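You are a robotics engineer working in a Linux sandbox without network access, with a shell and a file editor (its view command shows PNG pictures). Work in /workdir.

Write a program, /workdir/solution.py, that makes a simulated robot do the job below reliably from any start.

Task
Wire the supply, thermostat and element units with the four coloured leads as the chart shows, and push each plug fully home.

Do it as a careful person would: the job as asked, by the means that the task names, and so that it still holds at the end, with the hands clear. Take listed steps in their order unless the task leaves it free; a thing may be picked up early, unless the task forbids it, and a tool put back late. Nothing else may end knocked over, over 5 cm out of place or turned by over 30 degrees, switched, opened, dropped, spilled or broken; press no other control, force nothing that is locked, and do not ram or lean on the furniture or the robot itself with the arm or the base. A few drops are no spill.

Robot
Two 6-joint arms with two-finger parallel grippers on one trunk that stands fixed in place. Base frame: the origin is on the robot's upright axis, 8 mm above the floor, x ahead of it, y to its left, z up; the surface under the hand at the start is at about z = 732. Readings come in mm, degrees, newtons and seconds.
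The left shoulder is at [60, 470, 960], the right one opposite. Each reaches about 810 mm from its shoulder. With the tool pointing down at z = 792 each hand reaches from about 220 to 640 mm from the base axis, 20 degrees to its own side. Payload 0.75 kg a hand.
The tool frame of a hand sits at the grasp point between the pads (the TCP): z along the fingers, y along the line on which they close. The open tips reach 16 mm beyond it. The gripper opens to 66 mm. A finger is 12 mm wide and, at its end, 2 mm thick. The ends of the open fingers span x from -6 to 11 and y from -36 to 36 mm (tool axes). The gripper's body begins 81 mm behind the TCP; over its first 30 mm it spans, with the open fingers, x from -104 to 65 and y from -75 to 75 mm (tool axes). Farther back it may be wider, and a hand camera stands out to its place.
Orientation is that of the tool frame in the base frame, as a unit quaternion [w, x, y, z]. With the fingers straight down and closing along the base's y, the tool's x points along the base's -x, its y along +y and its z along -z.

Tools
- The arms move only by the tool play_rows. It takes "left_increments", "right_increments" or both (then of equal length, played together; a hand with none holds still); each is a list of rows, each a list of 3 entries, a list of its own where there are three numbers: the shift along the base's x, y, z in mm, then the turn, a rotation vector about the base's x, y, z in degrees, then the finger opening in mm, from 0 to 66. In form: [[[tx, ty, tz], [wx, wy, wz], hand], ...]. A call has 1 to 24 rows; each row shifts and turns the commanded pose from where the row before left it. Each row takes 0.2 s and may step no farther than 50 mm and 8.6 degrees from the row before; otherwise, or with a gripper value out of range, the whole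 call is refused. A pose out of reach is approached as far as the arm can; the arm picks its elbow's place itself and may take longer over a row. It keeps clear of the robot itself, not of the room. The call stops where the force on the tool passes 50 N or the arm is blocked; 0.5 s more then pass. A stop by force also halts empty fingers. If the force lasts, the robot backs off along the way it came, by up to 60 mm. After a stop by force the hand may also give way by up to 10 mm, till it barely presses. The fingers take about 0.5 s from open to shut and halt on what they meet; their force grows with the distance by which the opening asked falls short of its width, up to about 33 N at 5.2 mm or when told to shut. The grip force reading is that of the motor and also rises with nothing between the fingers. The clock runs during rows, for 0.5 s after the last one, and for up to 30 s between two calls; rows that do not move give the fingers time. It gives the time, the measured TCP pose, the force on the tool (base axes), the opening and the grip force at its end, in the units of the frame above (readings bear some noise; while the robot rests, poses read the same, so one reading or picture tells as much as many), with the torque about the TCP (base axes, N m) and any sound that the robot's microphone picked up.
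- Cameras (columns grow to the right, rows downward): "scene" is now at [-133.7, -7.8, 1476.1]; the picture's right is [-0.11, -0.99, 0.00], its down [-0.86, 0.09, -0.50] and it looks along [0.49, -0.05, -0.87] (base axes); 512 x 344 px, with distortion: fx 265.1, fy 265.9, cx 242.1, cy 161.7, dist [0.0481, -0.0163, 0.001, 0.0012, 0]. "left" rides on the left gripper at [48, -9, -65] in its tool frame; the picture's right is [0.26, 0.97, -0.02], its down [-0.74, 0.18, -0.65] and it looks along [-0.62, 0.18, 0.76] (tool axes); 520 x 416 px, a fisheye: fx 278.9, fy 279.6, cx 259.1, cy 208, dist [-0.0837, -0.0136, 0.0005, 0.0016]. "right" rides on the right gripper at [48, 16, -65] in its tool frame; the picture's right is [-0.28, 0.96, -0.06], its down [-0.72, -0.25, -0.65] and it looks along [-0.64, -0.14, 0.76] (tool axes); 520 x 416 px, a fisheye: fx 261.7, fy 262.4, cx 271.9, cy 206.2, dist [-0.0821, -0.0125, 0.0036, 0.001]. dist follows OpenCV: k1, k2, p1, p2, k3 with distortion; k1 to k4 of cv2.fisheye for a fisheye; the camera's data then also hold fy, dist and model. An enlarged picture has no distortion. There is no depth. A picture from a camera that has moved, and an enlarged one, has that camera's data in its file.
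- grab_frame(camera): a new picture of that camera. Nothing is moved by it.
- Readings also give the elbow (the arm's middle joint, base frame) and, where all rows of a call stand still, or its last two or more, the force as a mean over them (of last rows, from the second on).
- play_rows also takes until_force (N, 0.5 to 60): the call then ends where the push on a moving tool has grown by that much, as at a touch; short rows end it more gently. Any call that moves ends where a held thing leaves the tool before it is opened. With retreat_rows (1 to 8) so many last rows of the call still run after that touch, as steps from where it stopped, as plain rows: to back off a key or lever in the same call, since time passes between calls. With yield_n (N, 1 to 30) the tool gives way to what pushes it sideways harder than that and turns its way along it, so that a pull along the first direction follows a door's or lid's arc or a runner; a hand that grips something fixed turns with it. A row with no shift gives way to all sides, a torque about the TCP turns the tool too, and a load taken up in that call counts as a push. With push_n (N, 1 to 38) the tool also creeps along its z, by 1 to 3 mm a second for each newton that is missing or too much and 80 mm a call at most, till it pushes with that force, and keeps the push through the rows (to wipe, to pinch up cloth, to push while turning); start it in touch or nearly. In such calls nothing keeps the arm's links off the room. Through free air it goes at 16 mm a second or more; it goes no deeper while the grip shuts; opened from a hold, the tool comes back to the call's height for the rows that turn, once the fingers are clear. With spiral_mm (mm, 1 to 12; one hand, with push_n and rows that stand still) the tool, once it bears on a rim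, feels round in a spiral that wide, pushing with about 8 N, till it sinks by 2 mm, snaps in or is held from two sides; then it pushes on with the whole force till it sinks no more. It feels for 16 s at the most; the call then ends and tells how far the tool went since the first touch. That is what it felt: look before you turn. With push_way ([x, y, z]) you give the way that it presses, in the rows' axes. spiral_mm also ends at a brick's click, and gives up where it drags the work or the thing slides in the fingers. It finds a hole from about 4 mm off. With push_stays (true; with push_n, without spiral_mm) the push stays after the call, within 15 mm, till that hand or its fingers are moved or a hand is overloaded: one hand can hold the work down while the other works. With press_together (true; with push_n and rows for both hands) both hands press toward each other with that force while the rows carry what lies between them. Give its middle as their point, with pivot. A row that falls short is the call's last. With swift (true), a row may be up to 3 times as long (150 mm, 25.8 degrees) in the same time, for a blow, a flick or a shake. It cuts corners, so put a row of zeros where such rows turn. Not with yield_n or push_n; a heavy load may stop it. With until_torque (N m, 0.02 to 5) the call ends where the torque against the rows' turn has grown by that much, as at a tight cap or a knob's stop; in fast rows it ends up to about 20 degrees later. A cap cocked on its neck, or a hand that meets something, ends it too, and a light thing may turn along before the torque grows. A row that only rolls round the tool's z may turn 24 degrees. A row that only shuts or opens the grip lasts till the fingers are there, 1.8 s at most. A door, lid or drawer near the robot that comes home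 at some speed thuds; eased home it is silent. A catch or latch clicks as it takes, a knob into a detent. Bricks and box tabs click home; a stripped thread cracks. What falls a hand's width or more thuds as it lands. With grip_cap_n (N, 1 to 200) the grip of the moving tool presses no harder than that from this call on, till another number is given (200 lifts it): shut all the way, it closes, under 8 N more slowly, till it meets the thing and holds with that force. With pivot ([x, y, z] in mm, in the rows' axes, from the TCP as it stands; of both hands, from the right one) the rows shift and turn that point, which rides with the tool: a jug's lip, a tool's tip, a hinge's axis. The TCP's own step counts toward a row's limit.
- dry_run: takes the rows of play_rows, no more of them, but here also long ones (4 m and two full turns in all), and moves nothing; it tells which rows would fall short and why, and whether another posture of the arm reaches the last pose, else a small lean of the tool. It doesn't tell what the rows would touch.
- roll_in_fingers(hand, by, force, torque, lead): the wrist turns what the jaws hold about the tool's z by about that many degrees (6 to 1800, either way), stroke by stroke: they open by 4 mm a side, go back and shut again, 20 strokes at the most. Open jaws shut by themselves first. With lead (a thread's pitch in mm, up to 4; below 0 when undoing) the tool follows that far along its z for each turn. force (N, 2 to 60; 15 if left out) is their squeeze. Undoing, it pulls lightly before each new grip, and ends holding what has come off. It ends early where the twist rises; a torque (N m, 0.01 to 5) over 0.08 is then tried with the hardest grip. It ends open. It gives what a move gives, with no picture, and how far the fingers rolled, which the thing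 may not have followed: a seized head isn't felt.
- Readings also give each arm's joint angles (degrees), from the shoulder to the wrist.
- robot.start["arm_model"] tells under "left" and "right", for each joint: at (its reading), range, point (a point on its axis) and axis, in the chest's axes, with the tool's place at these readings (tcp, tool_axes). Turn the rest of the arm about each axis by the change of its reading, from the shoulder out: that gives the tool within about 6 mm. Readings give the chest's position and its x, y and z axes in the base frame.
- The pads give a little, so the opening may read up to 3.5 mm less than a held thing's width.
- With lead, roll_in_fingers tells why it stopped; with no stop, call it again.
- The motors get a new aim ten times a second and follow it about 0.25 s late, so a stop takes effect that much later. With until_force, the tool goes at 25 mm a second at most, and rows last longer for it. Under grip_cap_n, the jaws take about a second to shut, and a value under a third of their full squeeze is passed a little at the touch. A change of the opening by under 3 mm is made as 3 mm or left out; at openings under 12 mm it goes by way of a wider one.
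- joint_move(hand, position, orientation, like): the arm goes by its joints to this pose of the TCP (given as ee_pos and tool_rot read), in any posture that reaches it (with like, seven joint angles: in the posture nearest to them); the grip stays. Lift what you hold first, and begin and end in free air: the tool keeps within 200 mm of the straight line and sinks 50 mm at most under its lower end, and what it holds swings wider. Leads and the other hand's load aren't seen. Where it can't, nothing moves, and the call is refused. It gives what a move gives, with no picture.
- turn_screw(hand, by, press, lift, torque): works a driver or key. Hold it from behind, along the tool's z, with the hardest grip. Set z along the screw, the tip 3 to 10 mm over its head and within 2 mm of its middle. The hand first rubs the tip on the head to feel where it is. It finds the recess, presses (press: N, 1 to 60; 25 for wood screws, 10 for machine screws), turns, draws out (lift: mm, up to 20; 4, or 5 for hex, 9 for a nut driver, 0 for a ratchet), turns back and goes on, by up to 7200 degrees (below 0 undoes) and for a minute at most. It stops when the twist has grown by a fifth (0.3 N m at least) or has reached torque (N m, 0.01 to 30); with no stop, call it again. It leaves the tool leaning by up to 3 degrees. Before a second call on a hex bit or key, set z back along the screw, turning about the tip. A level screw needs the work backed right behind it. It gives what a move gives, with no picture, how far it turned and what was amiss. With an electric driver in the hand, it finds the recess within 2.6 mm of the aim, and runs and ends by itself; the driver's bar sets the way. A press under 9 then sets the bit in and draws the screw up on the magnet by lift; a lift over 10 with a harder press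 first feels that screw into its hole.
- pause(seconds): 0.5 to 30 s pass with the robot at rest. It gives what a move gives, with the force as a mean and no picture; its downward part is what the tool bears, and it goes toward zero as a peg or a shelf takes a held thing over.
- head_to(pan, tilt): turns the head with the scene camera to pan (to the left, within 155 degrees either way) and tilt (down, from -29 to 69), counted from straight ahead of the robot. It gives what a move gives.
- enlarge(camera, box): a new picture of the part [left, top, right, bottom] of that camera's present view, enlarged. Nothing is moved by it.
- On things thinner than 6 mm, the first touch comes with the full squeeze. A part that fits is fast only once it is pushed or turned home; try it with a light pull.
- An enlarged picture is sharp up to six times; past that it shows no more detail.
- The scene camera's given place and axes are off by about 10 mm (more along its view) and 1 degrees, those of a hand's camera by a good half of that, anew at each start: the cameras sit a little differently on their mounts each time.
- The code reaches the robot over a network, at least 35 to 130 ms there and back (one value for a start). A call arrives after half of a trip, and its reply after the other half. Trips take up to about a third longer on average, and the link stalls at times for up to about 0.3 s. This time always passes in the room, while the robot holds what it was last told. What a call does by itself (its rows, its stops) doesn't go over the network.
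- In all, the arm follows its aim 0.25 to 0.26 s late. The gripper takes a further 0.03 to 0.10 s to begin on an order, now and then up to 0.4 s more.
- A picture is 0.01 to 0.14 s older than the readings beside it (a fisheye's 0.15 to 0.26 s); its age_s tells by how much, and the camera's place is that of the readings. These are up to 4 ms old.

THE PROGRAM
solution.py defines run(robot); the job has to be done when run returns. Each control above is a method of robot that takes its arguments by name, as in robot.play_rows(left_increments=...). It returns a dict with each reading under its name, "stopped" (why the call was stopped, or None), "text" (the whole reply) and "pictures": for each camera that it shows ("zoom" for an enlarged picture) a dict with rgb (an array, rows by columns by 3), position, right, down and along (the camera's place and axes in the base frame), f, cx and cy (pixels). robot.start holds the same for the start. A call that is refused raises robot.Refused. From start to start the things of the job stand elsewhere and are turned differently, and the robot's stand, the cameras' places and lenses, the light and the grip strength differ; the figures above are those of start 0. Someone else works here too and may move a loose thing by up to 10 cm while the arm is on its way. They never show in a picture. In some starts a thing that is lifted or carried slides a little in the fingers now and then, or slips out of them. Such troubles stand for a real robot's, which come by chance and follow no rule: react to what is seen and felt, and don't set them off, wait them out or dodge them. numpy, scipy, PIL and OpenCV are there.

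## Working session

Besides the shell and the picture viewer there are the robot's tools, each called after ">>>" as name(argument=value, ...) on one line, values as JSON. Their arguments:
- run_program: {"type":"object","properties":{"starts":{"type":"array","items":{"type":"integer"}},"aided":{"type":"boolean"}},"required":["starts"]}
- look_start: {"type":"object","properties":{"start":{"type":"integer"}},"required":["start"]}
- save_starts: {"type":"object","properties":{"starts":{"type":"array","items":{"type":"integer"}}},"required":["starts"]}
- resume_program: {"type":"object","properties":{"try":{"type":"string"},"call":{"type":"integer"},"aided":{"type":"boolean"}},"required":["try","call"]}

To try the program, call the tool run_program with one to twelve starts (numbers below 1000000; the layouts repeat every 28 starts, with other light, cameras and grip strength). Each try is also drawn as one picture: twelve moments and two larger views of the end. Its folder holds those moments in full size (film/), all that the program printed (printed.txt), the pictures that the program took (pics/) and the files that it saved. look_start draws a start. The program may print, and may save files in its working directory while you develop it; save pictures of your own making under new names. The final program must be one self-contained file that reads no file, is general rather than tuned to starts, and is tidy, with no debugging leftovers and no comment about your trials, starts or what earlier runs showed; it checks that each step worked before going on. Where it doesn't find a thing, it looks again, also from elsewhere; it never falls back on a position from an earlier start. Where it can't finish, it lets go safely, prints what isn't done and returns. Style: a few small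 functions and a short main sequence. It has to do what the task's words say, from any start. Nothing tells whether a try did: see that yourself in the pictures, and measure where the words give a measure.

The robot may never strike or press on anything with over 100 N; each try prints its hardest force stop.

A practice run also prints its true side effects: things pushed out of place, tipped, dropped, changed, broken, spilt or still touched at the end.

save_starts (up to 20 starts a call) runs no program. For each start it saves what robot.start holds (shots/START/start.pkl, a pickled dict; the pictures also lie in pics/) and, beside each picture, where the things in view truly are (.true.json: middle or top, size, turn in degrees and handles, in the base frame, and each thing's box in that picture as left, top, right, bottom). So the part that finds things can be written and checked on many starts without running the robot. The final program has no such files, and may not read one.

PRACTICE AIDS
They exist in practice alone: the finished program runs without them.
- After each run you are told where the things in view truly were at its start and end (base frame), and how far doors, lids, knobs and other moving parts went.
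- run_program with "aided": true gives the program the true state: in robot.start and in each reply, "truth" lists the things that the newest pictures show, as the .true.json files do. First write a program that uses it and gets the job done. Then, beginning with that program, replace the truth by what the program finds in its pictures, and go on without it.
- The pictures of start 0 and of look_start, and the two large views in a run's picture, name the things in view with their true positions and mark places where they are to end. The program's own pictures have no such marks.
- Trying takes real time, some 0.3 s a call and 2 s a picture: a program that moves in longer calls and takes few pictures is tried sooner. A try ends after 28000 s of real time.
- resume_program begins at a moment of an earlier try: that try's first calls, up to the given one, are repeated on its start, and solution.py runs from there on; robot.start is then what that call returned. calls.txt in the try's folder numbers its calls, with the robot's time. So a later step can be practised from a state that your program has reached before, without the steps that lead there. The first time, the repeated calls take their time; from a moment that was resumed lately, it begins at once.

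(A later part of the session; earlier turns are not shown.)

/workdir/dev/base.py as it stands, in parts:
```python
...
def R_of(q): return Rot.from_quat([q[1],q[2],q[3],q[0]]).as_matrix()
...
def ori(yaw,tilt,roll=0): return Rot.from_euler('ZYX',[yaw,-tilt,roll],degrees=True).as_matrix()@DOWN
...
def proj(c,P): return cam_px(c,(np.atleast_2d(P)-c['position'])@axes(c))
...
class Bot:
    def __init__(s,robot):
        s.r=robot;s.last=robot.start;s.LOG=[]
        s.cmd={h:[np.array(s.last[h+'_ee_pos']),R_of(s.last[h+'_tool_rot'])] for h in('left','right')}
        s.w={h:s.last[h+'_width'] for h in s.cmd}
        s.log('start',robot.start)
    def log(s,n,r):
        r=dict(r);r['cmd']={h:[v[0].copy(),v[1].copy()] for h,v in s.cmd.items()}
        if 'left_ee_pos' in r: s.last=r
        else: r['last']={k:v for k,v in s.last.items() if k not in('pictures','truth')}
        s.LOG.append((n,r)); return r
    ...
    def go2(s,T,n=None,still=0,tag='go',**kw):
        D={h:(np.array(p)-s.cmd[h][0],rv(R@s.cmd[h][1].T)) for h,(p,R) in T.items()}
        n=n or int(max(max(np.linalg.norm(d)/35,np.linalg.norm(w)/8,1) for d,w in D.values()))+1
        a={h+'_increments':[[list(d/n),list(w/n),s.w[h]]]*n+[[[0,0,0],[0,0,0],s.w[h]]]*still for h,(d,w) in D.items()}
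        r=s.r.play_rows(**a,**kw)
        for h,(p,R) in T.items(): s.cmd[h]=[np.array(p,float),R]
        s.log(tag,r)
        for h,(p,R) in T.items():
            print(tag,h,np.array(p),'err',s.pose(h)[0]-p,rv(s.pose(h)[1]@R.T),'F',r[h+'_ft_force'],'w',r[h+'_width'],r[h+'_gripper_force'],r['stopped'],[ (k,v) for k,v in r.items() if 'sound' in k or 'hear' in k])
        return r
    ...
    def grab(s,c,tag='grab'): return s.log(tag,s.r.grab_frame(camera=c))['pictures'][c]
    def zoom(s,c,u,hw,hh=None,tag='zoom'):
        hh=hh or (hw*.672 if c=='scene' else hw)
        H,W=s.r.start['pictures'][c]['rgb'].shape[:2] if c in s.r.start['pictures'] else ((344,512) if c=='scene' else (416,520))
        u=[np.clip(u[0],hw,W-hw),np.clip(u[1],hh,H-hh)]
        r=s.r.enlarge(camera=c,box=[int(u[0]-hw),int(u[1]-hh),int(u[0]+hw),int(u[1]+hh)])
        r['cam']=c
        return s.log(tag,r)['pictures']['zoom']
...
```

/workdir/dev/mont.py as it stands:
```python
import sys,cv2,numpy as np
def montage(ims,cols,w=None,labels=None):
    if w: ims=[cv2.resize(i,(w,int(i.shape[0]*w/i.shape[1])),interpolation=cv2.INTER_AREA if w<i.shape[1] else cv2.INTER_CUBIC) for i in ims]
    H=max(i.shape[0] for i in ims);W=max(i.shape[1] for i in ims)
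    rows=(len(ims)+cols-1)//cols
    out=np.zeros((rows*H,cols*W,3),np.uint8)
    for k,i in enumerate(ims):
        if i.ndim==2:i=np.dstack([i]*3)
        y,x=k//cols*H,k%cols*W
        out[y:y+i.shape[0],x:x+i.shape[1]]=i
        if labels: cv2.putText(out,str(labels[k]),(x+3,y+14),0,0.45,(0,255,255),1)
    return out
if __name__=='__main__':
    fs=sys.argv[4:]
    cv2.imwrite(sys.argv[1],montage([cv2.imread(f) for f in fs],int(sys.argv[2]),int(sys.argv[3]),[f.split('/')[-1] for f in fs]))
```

View /workdir/view/a.png

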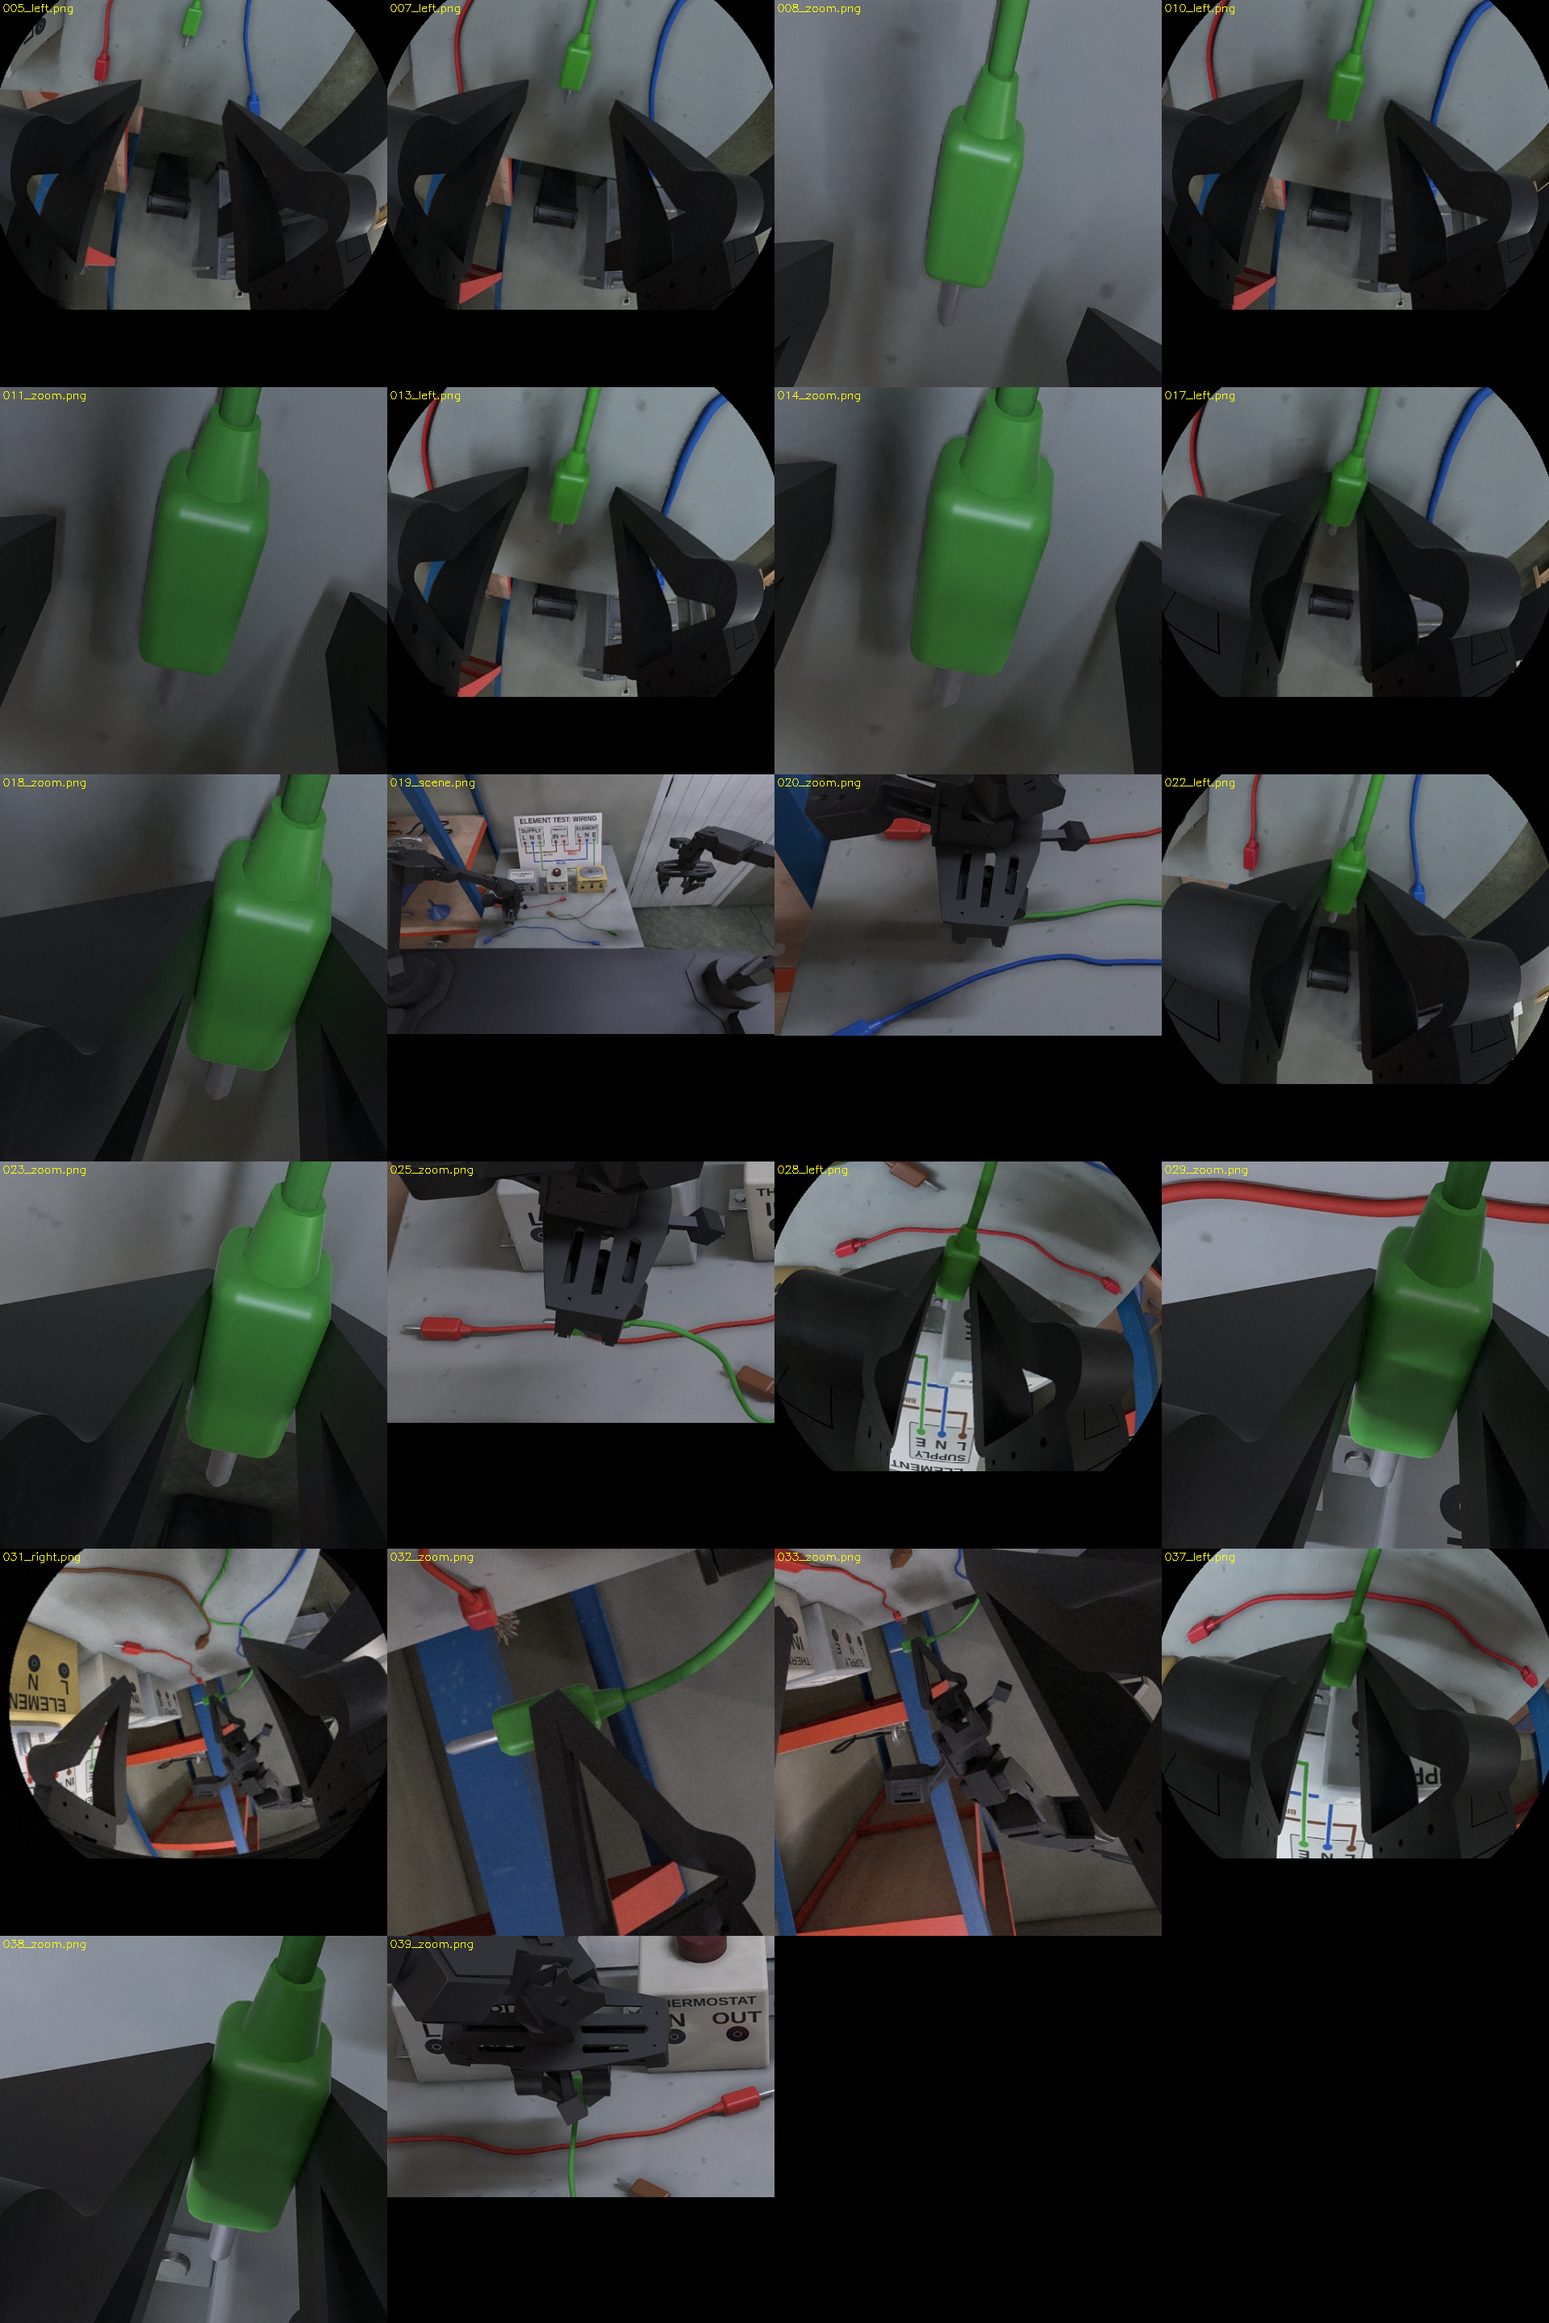

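```bash
cd /workdir && cat > dev/e3.py <<'E'
def main(b):
    b.go2({'left':([280,330,1000],ori(0,0)),'right':([280,-330,1000],ori(0,0))})
    b.log('head',b.r.head_to(pan=0,tilt=50))
    s=b.grab('scene')
    f=s['f']
    b.zoom('scene',proj(s,[620,0,830])[0],f*.38,tag='rig')
    b.zoom('scene',proj(s,[700,0,900])[0],f*.38,tag='chart')
    for y in (170,0,-170): b.zoom('scene',proj(s,[550,y,780])[0],f*.16,tag='units')
    b.zoom('scene',proj(s,[370,0,740])[0],f*.55,tag='table')
    for y in (190,-190): b.zoom('scene',proj(s,[360,y,740])[0],f*.31,tag='half')
    b.go2({'left':([330,130,900],ori(0,0)),'right':([330,-130,900],ori(0,0))})
    for h in('left','right'): b.grab(h)
    for w in (66,30,12):
        b.w={'left':w,'right':w}
        if w<66: b.go2({h:tuple(b.cmd[h]) for h in b.cmd},n=1)
        for h in('left','right'):
            c=b.r.start['pictures'][h]
            P=np.array(b.r.start[h+'_ee_pos'])+R_of(b.r.start[h+'_tool_rot'])@[3,0,5]
            b.zoom(h,proj(c,P)[0],{66:135,30:80,12:60}[w],{66:90,30:80,12:60}[w],tag='fing')
E
cat dev/base.py dev/e3.py | sed 's/^            print(tag/            if r["stopped"]: print(tag/' > solution.py
```

```text
(no output)
```

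>>> run_program(starts=[0,1,2,3,4,5,6,7,8,9,10,11], aided=true)

```text
start 0: the program ran to its end; ended at 10 s after 22 calls; force stops 0; side effects: none; picture: runs/006_start0/film.png
truly, at the start (base frame, mm): blue lead middle [295.0, 122.0, 735.0]; blue plug middle [251.0, 347.0, 739.0], turned -70.0 degrees; blue plug middle [244.0, -112.0, 739.0], turned -121.0 degrees; red lead middle [440.0, 188.0, 736.0]; red plug middle [435.0, 353.0, 739.0], turned -48.0 degrees; red plug middle [477.0, 29.0, 739.0], turned -163.0 degrees; green lead middle [357.0, 37.0, 735.0]; green plug middle [358.0, 275.0, 739.0], turned -10.0 degrees; green plug middle [290.0, -189.0, 739.0], turned -75.0 degrees; brown lead middle [415.0, -71.0, 737.0]; brown plug middle [395.0, 98.0, 739.0], turned -81.0 degrees; brown plug middle [537.0, -220.0, 739.0], turned -103.0 degrees; wiring chart middle [731.0, 56.0, 866.0], turned -85.0 degrees
truly, at the end (base frame, mm): blue lead middle [295.0, 122.0, 735.0]; blue plug middle [251.0, 347.0, 739.0], turned -70.0 degrees; blue plug middle [244.0, -112.0, 739.0], turned -121.0 degrees; red lead middle [440.0, 188.0, 736.0]; red plug middle [435.0, 353.0, 739.0], turned -48.0 degrees; red plug middle [477.0, 29.0, 739.0], turned -163.0 degrees; green lead middle [357.0, 37.0, 735.0]; green plug middle [358.0, 275.0, 739.0], turned -10.0 degrees; green plug middle [290.0, -189.0, 739.0], turned -75.0 degrees; brown lead middle [415.0, -71.0, 737.0]; brown plug middle [395.0, 98.0, 739.0], turned -81.0 degrees; brown plug middle [537.0, -220.0, 739.0], turned -103.0 degrees; wiring chart middle [731.0, 56.0, 866.0], turned -85.0 degrees

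start 1: the program ran to its end; ended at 10 s after 22 calls; force stops 0; side effects: none; picture: runs/006_start1/film.png
truly, at the start (base frame, mm): blue lead middle [228.0, -90.0, 744.0]; blue plug middle [219.0, 131.0, 748.0], turned -62.0 degrees; blue plug middle [248.0, -327.0, 748.0], turned -133.0 degrees; red lead middle [276.0, 18.0, 745.0]; red plug middle [300.0, 169.0, 748.0], turned -121.0 degrees; red plug middle [329.0, -132.0, 748.0], turned -150.0 degrees; green lead middle [453.0, 1.0, 745.0]; green plug middle [475.0, 238.0, 748.0], turned -114.0 degrees; green plug middle [433.0, -222.0, 748.0], turned -50.0 degrees; brown lead middle [405.0, -153.0, 744.0]; brown plug middle [448.0, 37.0, 748.0], turned -141.0 degrees; brown plug middle [362.0, -343.0, 748.0], turned -101.0 degrees
truly, at the end (base frame, mm): blue lead middle [228.0, -90.0, 744.0]; blue plug middle [219.0, 131.0, 748.0], turned -62.0 degrees; blue plug middle [248.0, -327.0, 748.0], turned -133.0 degrees; red lead middle [276.0, 18.0, 745.0]; red plug middle [300.0, 169.0, 748.0], turned -121.0 degrees; red plug middle [329.0, -132.0, 748.0], turned -150.0 degrees; green lead middle [453.0, 1.0, 745.0]; green plug middle [475.0, 238.0, 748.0], turned -114.0 degrees; green plug middle [433.0, -222.0, 748.0], turned -50.0 degrees; brown lead middle [405.0, -153.0, 744.0]; brown plug middle [448.0, 37.0, 748.0], turned -141.0 degrees; brown plug middle [362.0, -343.0, 748.0], turned -101.0 degrees; wiring chart middle [729.0, -156.0, 867.0], turned -86.0 degrees

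start 2: the program ran to its end; ended at 9 s after 22 calls; force stops 0; side effects: none; picture: runs/006_start2/film.png
truly, at the start (base frame, mm): blue lead middle [220.0, 27.0, 737.0]; blue plug middle [294.0, 231.0, 741.0], turned -77.0 degrees; blue plug middle [249.0, -212.0, 741.0], turned -121.0 degrees; red lead middle [273.0, 18.0, 737.0]; red plug middle [317.0, 166.0, 741.0], turned -64.0 degrees; red plug middle [288.0, -143.0, 741.0], turned -129.0 degrees; green lead middle [348.0, 57.0, 737.0]; green plug middle [421.0, 291.0, 741.0], turned -164.0 degrees; green plug middle [297.0, -178.0, 741.0], turned -53.0 degrees; brown lead middle [400.0, -79.0, 737.0]; brown plug middle [476.0, 88.0, 741.0], turned -150.0 degrees; brown plug middle [397.0, -267.0, 741.0], turned 7.0 degrees; wiring chart middle [739.0, -68.0, 875.0], turned -97.0 degrees
truly, at the end (base frame, mm): blue lead middle [220.0, 27.0, 737.0]; blue plug middle [294.0, 231.0, 741.0], turned -77.0 degrees; blue plug middle [249.0, -212.0, 741.0], turned -121.0 degrees; red lead middle [273.0, 18.0, 737.0]; red plug middle [317.0, 166.0, 741.0], turned -64.0 degrees; red plug middle [288.0, -143.0, 741.0], turned -129.0 degrees; green lead middle [348.0, 57.0, 737.0]; green plug middle [421.0, 291.0, 741.0], turned -164.0 degrees; green plug middle [297.0, -178.0, 741.0], turned -53.0 degrees; brown lead middle [400.0, -79.0, 737.0]; brown plug middle [476.0, 88.0, 741.0], turned -150.0 degrees; brown plug middle [397.0, -267.0, 741.0], turned 7.0 degrees; wiring chart middle [739.0, -68.0, 875.0], turned -97.0 degrees

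start 3: the program ran to its end; ended at 8 s after 22 calls; force stops 0; side effects: none; picture: runs/006_start3/film.png
truly, at the start (base frame, mm): blue lead middle [254.0, 67.0, 753.0]; blue plug middle [301.0, 282.0, 757.0], turned -90.0 degrees; blue plug middle [250.0, -164.0, 757.0], turned -108.0 degrees; red lead middle [413.0, 125.0, 753.0]; red plug middle [407.0, 291.0, 757.0], turned -126.0 degrees; red plug middle [428.0, -40.0, 757.0], turned -81.0 degrees; green lead middle [339.0, 11.0, 753.0]; green plug middle [363.0, 234.0, 757.0], turned -65.0 degrees; green plug middle [304.0, -209.0, 757.0], turned -132.0 degrees; brown lead middle [395.0, -8.0, 754.0]; brown plug middle [443.0, 168.0, 757.0], turned -108.0 degrees; brown plug middle [385.0, -171.0, 757.0], turned -57.0 degrees; wiring chart middle [707.0, -117.0, 889.0], turned -96.0 degrees
truly, at the end (base frame, mm): blue lead middle [254.0, 67.0, 753.0]; blue plug middle [301.0, 282.0, 757.0], turned -90.0 degrees; blue plug middle [250.0, -164.0, 757.0], turned -108.0 degrees; red lead middle [413.0, 125.0, 753.0]; red plug middle [407.0, 291.0, 757.0], turned -126.0 degrees; red plug middle [428.0, -40.0, 757.0], turned -81.0 degrees; green lead middle [339.0, 11.0, 753.0]; green plug middle [363.0, 234.0, 757.0], turned -65.0 degrees; green plug middle [304.0, -209.0, 757.0], turned -132.0 degrees; brown lead middle [395.0, -8.0, 754.0]; brown plug middle [443.0, 168.0, 757.0], turned -108.0 degrees; brown plug middle [385.0, -171.0, 757.0], turned -57.0 degrees; wiring chart middle [707.0, -117.0, 889.0], turned -96.0 degrees

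start 4: the program ran to its end; ended at 9 s after 22 calls; force stops 0; side effects: none; picture: runs/006_start4/film.png
truly, at the start (base frame, mm): blue lead middle [326.0, -26.0, 743.0]; blue plug middle [271.0, 209.0, 745.0], turned 175.0 degrees; blue plug middle [291.0, -257.0, 745.0], turned -121.0 degrees; red lead middle [387.0, -72.0, 741.0]; red plug middle [361.0, 72.0, 745.0], turned 28.0 degrees; red plug middle [337.0, -211.0, 745.0], turned -180.0 degrees; green lead middle [423.0, -1.0, 741.0]; green plug middle [350.0, 234.0, 745.0], turned 7.0 degrees; green plug middle [496.0, -235.0, 745.0], turned -84.0 degrees; brown lead middle [509.0, 61.0, 741.0]; brown plug middle [468.0, 246.0, 745.0], turned -77.0 degrees; brown plug middle [484.0, -128.0, 745.0], turned -77.0 degrees
truly, at the end (base frame, mm): blue lead middle [326.0, -26.0, 743.0]; blue plug middle [271.0, 209.0, 745.0], turned 175.0 degrees; blue plug middle [291.0, -257.0, 745.0], turned -121.0 degrees; red lead middle [387.0, -72.0, 741.0]; red plug middle [361.0, 72.0, 745.0], turned 28.0 degrees; red plug middle [337.0, -211.0, 745.0], turned -180.0 degrees; green lead middle [423.0, -1.0, 741.0]; green plug middle [350.0, 234.0, 745.0], turned 7.0 degrees; green plug middle [496.0, -235.0, 745.0], turned -84.0 degrees; brown lead middle [509.0, 61.0, 741.0]; brown plug middle [468.0, 246.0, 745.0], turned -77.0 degrees; brown plug middle [484.0, -128.0, 745.0], turned -77.0 degrees

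start 5: the program crashed; ended at 0 s after 1 calls; force stops 0; side effects: none; picture: runs/006_start5/film.png
truly, at the start (base frame, mm): blue lead middle [229.0, 48.0, 735.0]; blue plug middle [298.0, 271.0, 739.0], turned -126.0 degrees; blue plug middle [237.0, -194.0, 739.0], turned 14.0 degrees; red lead middle [324.0, 138.0, 737.0]; red plug middle [361.0, 296.0, 739.0], turned -74.0 degrees; red plug middle [244.0, -6.0, 739.0], turned 162.0 degrees; green lead middle [301.0, -27.0, 735.0]; green plug middle [339.0, 216.0, 739.0], turned 56.0 degrees; green plug middle [263.0, -271.0, 739.0], turned -125.0 degrees; brown lead middle [358.0, 17.0, 735.0]; brown plug middle [445.0, 186.0, 739.0], turned 176.0 degrees; brown plug middle [308.0, -167.0, 739.0], turned -90.0 degrees
truly, at the end (base frame, mm): blue lead middle [229.0, 48.0, 735.0]; blue plug middle [298.0, 271.0, 739.0], turned -126.0 degrees; blue plug middle [237.0, -194.0, 739.0], turned 14.0 degrees; red lead middle [324.0, 138.0, 737.0]; red plug middle [361.0, 296.0, 739.0], turned -74.0 degrees; red plug middle [244.0, -6.0, 739.0], turned 162.0 degrees; green lead middle [301.0, -27.0, 735.0]; green plug middle [339.0, 216.0, 739.0], turned 56.0 degrees; green plug middle [263.0, -271.0, 739.0], turned -125.0 degrees; brown lead middle [358.0, 17.0, 735.0]; brown plug middle [445.0, 186.0, 739.0], turned 176.0 degrees; brown plug middle [308.0, -167.0, 739.0], turned -90.0 degrees
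Traceback (most recent call last):
  File "solution.py", line 68, in run
    try: main(b)
         ~~~~^^^
  File "solution.py", line 71, in main
    b.go2({'left':([280,330,1000],ori(0,0)),'right':([280,-330,1000],ori(0,0))})
    ~~~~~^^^^^^^^^^^^^^^^^^^^^^^^^^^^^^^^^^^^^^^^^^^^^^^^^^^^^^^^^^^^^^^^^^^^^^^
  File "solution.py", line 48, in go2
    r=s.r.play_rows(**a,**kw)
Refused: 66.1 is not a number from 0 to 66

start 6: the program ran to its end; ended at 9 s after 22 calls; force stops 0; side effects: none; picture: runs/006_start6/film.png
truly, at the start (base frame, mm): blue lead middle [320.0, 35.0, 752.0]; blue plug middle [318.0, 274.0, 755.0], turned -48.0 degrees; blue plug middle [250.0, -196.0, 755.0], turned -105.0 degrees; red lead middle [362.0, 28.0, 752.0]; red plug middle [363.0, 192.0, 755.0], turned -168.0 degrees; red plug middle [333.0, -134.0, 755.0], turned -52.0 degrees; green lead middle [424.0, 10.0, 753.0]; green plug middle [517.0, 221.0, 755.0], turned -150.0 degrees; green plug middle [329.0, -201.0, 755.0], turned -58.0 degrees; brown lead middle [434.0, 63.0, 752.0]; brown plug middle [399.0, 254.0, 755.0], turned -54.0 degrees; brown plug middle [461.0, -130.0, 755.0], turned 86.0 degrees
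truly, at the end (base frame, mm): blue lead middle [320.0, 35.0, 752.0]; blue plug middle [318.0, 274.0, 755.0], turned -48.0 degrees; blue plug middle [250.0, -196.0, 755.0], turned -105.0 degrees; red lead middle [362.0, 28.0, 752.0]; red plug middle [363.0, 192.0, 755.0], turned -168.0 degrees; red plug middle [333.0, -134.0, 755.0], turned -52.0 degrees; green lead middle [424.0, 10.0, 753.0]; green plug middle [517.0, 221.0, 755.0], turned -150.0 degrees; green plug middle [329.0, -201.0, 755.0], turned -58.0 degrees; brown lead middle [434.0, 63.0, 752.0]; brown plug middle [399.0, 254.0, 755.0], turned -54.0 degrees; brown plug middle [461.0, -130.0, 755.0], turned 86.0 degrees

start 7: the program ran to its end; ended at 8 s after 22 calls; force stops 0; side effects: none; picture: runs/006_start7/film.png
truly, at the start (base frame, mm): blue lead middle [219.0, 18.0, 746.0]; blue plug middle [235.0, 248.0, 750.0], turned -75.0 degrees; blue plug middle [234.0, -223.0, 750.0], turned -50.0 degrees; red lead middle [288.0, 53.0, 747.0]; red plug middle [246.0, 210.0, 750.0], turned -94.0 degrees; red plug middle [286.0, -110.0, 750.0], turned -103.0 degrees; green lead middle [394.0, -36.0, 746.0]; green plug middle [292.0, 161.0, 750.0], turned -91.0 degrees; green plug middle [391.0, -277.0, 750.0], turned -158.0 degrees; brown lead middle [448.0, -15.0, 746.0]; brown plug middle [447.0, 173.0, 750.0], turned -136.0 degrees; brown plug middle [420.0, -201.0, 750.0], turned -81.0 degrees
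truly, at the end (base frame, mm): blue lead middle [219.0, 18.0, 746.0]; blue plug middle [235.0, 248.0, 750.0], turned -75.0 degrees; blue plug middle [234.0, -223.0, 750.0], turned -50.0 degrees; red lead middle [288.0, 53.0, 747.0]; red plug middle [246.0, 210.0, 750.0], turned -94.0 degrees; red plug middle [286.0, -110.0, 750.0], turned -103.0 degrees; green lead middle [394.0, -36.0, 746.0]; green plug middle [292.0, 161.0, 750.0], turned -91.0 degrees; green plug middle [391.0, -277.0, 750.0], turned -158.0 degrees; brown lead middle [448.0, -15.0, 746.0]; brown plug middle [447.0, 173.0, 750.0], turned -136.0 degrees; brown plug middle [420.0, -201.0, 750.0], turned -81.0 degrees; wiring chart middle [726.0, -41.0, 879.0], turned -89.0 degrees

start 8: the program ran to its end; ended at 10 s after 22 calls; force stops 0; side effects: none; picture: runs/006_start8/film.png
truly, at the start (base frame, mm): blue lead middle [309.0, -44.0, 735.0]; blue plug middle [262.0, 190.0, 739.0], turned 102.0 degrees; blue plug middle [257.0, -273.0, 739.0], turned -125.0 degrees; red lead middle [344.0, -70.0, 739.0]; red plug middle [364.0, 92.0, 739.0], turned -117.0 degrees; red plug middle [322.0, -231.0, 739.0], turned -84.0 degrees; green lead middle [350.0, 46.0, 735.0]; green plug middle [328.0, 281.0, 739.0], turned 12.0 degrees; green plug middle [406.0, -181.0, 739.0], turned -100.0 degrees; brown lead middle [468.0, -81.0, 736.0]; brown plug middle [379.0, 82.0, 739.0], turned -29.0 degrees; brown plug middle [449.0, -252.0, 739.0], turned -84.0 degrees
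truly, at the end (base frame, mm): blue lead middle [309.0, -44.0, 735.0]; blue plug middle [262.0, 190.0, 739.0], turned 102.0 degrees; blue plug middle [257.0, -273.0, 739.0], turned -125.0 degrees; red lead middle [344.0, -70.0, 739.0]; red plug middle [364.0, 92.0, 739.0], turned -117.0 degrees; red plug middle [322.0, -231.0, 739.0], turned -84.0 degrees; green lead middle [350.0, 46.0, 735.0]; green plug middle [328.0, 281.0, 739.0], turned 12.0 degrees; green plug middle [406.0, -181.0, 739.0], turned -100.0 degrees; brown lead middle [468.0, -81.0, 736.0]; brown plug middle [379.0, 82.0, 739.0], turned -29.0 degrees; brown plug middle [449.0, -252.0, 739.0], turned -84.0 degrees

start 9: the program ran to its end; ended at 8 s after 22 calls; force stops 0; side effects: none; picture: runs/006_start9/film.png
truly, at the start (base frame, mm): blue lead middle [405.0, 71.0, 746.0]; blue plug middle [280.0, 266.0, 749.0], turned -96.0 degrees; blue plug middle [478.0, -159.0, 749.0], turned -72.0 degrees; red lead middle [267.0, 68.0, 746.0]; red plug middle [251.0, 220.0, 749.0], turned -57.0 degrees; red plug middle [280.0, -90.0, 749.0], turned -128.0 degrees; green lead middle [321.0, 57.0, 746.0]; green plug middle [401.0, 277.0, 749.0], turned -132.0 degrees; green plug middle [329.0, -183.0, 749.0], turned -95.0 degrees; brown lead middle [422.0, -22.0, 746.0]; brown plug middle [472.0, 167.0, 749.0], turned -133.0 degrees; brown plug middle [404.0, -210.0, 749.0], turned -67.0 degrees
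truly, at the end (base frame, mm): blue lead middle [405.0, 71.0, 746.0]; blue plug middle [280.0, 266.0, 749.0], turned -96.0 degrees; blue plug middle [478.0, -159.0, 749.0], turned -72.0 degrees; red lead middle [267.0, 68.0, 746.0]; red plug middle [251.0, 220.0, 749.0], turned -57.0 degrees; red plug middle [280.0, -90.0, 749.0], turned -128.0 degrees; green lead middle [321.0, 57.0, 746.0]; green plug middle [401.0, 277.0, 749.0], turned -132.0 degrees; green plug middle [329.0, -183.0, 749.0], turned -95.0 degrees; brown lead middle [422.0, -22.0, 746.0]; brown plug middle [472.0, 167.0, 749.0], turned -133.0 degrees; brown plug middle [404.0, -210.0, 749.0], turned -67.0 degrees; wiring chart middle [735.0, -10.0, 881.0], turned -93.0 degrees

start 10: the program ran to its end; ended at 10 s after 22 calls; force stops 0; side effects: none; picture: runs/006_start10/film.png
truly, at the start (base frame, mm): blue lead middle [255.0, 126.0, 741.0]; blue plug middle [305.0, 322.0, 745.0], turned -59.0 degrees; blue plug middle [270.0, -103.0, 745.0], turned -60.0 degrees; red lead middle [331.0, 103.0, 742.0]; red plug middle [384.0, 256.0, 745.0], turned -98.0 degrees; red plug middle [330.0, -58.0, 745.0], turned -50.0 degrees; green lead middle [410.0, 94.0, 744.0]; green plug middle [229.0, 236.0, 746.0], turned 99.0 degrees; green plug middle [504.0, -123.0, 745.0], turned -169.0 degrees; brown lead middle [456.0, 7.0, 741.0]; brown plug middle [396.0, 187.0, 745.0], turned -76.0 degrees; brown plug middle [405.0, -155.0, 745.0], turned -87.0 degrees
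truly, at the end (base frame, mm): blue lead middle [255.0, 126.0, 741.0]; blue plug middle [305.0, 322.0, 745.0], turned -59.0 degrees; blue plug middle [270.0, -103.0, 745.0], turned -60.0 degrees; red lead middle [331.0, 103.0, 742.0]; red plug middle [384.0, 256.0, 745.0], turned -98.0 degrees; red plug middle [330.0, -58.0, 745.0], turned -50.0 degrees; green lead middle [410.0, 94.0, 744.0]; green plug middle [229.0, 236.0, 746.0], turned 99.0 degrees; green plug middle [504.0, -123.0, 745.0], turned -169.0 degrees; brown lead middle [456.0, 7.0, 741.0]; brown plug middle [396.0, 187.0, 745.0], turned -76.0 degrees; brown plug middle [405.0, -155.0, 745.0], turned -87.0 degrees; wiring chart middle [759.0, 63.0, 877.0], turned -95.0 degrees

start 11: the program ran to its end; ended at 9 s after 22 calls; force stops 0; side effects: none; picture: runs/006_start11/film.png
truly, at the start (base frame, mm): blue lead middle [298.0, 17.0, 736.0]; blue plug middle [192.0, 217.0, 740.0], turned -5.0 degrees; blue plug middle [318.0, -216.0, 740.0], turned -91.0 degrees; red lead middle [344.0, -4.0, 736.0]; red plug middle [317.0, 149.0, 740.0], turned -46.0 degrees; red plug middle [275.0, -129.0, 740.0], turned -148.0 degrees; green lead middle [402.0, 30.0, 737.0]; green plug middle [354.0, 259.0, 740.0], turned 92.0 degrees; green plug middle [507.0, -166.0, 740.0], turned 28.0 degrees; brown lead middle [393.0, 121.0, 737.0]; brown plug middle [315.0, 296.0, 740.0], turned -49.0 degrees; brown plug middle [415.0, -60.0, 740.0], turned -91.0 degrees
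truly, at the end (base frame, mm): blue lead middle [298.0, 17.0, 736.0]; blue plug middle [192.0, 217.0, 740.0], turned -5.0 degrees; blue plug middle [318.0, -216.0, 740.0], turned -91.0 degrees; red lead middle [344.0, -4.0, 736.0]; red plug middle [317.0, 149.0, 740.0], turned -46.0 degrees; red plug middle [275.0, -129.0, 740.0], turned -148.0 degrees; green lead middle [402.0, 30.0, 737.0]; green plug middle [354.0, 259.0, 740.0], turned 92.0 degrees; green plug middle [507.0, -166.0, 740.0], turned 28.0 degrees; brown lead middle [393.0, 121.0, 737.0]; brown plug middle [315.0, 296.0, 740.0], turned -49.0 degrees; brown plug middle [415.0, -60.0, 740.0], turned -91.0 degrees; wiring chart middle [737.0, -21.0, 857.0], turned -82.0 degrees
```

```bash
cd /workdir && sed -i "s/s.w={h:s.last\[h+'_width'\] for h in s.cmd}/s.w={h:min(66,s.last[h+'_width']) for h in s.cmd}/" dev/base.py && cat dev/base.py dev/e3.py | sed 's/^            print(tag/            if r["stopped"]: print(tag/' > solution.py
```

```text
(no output)
```

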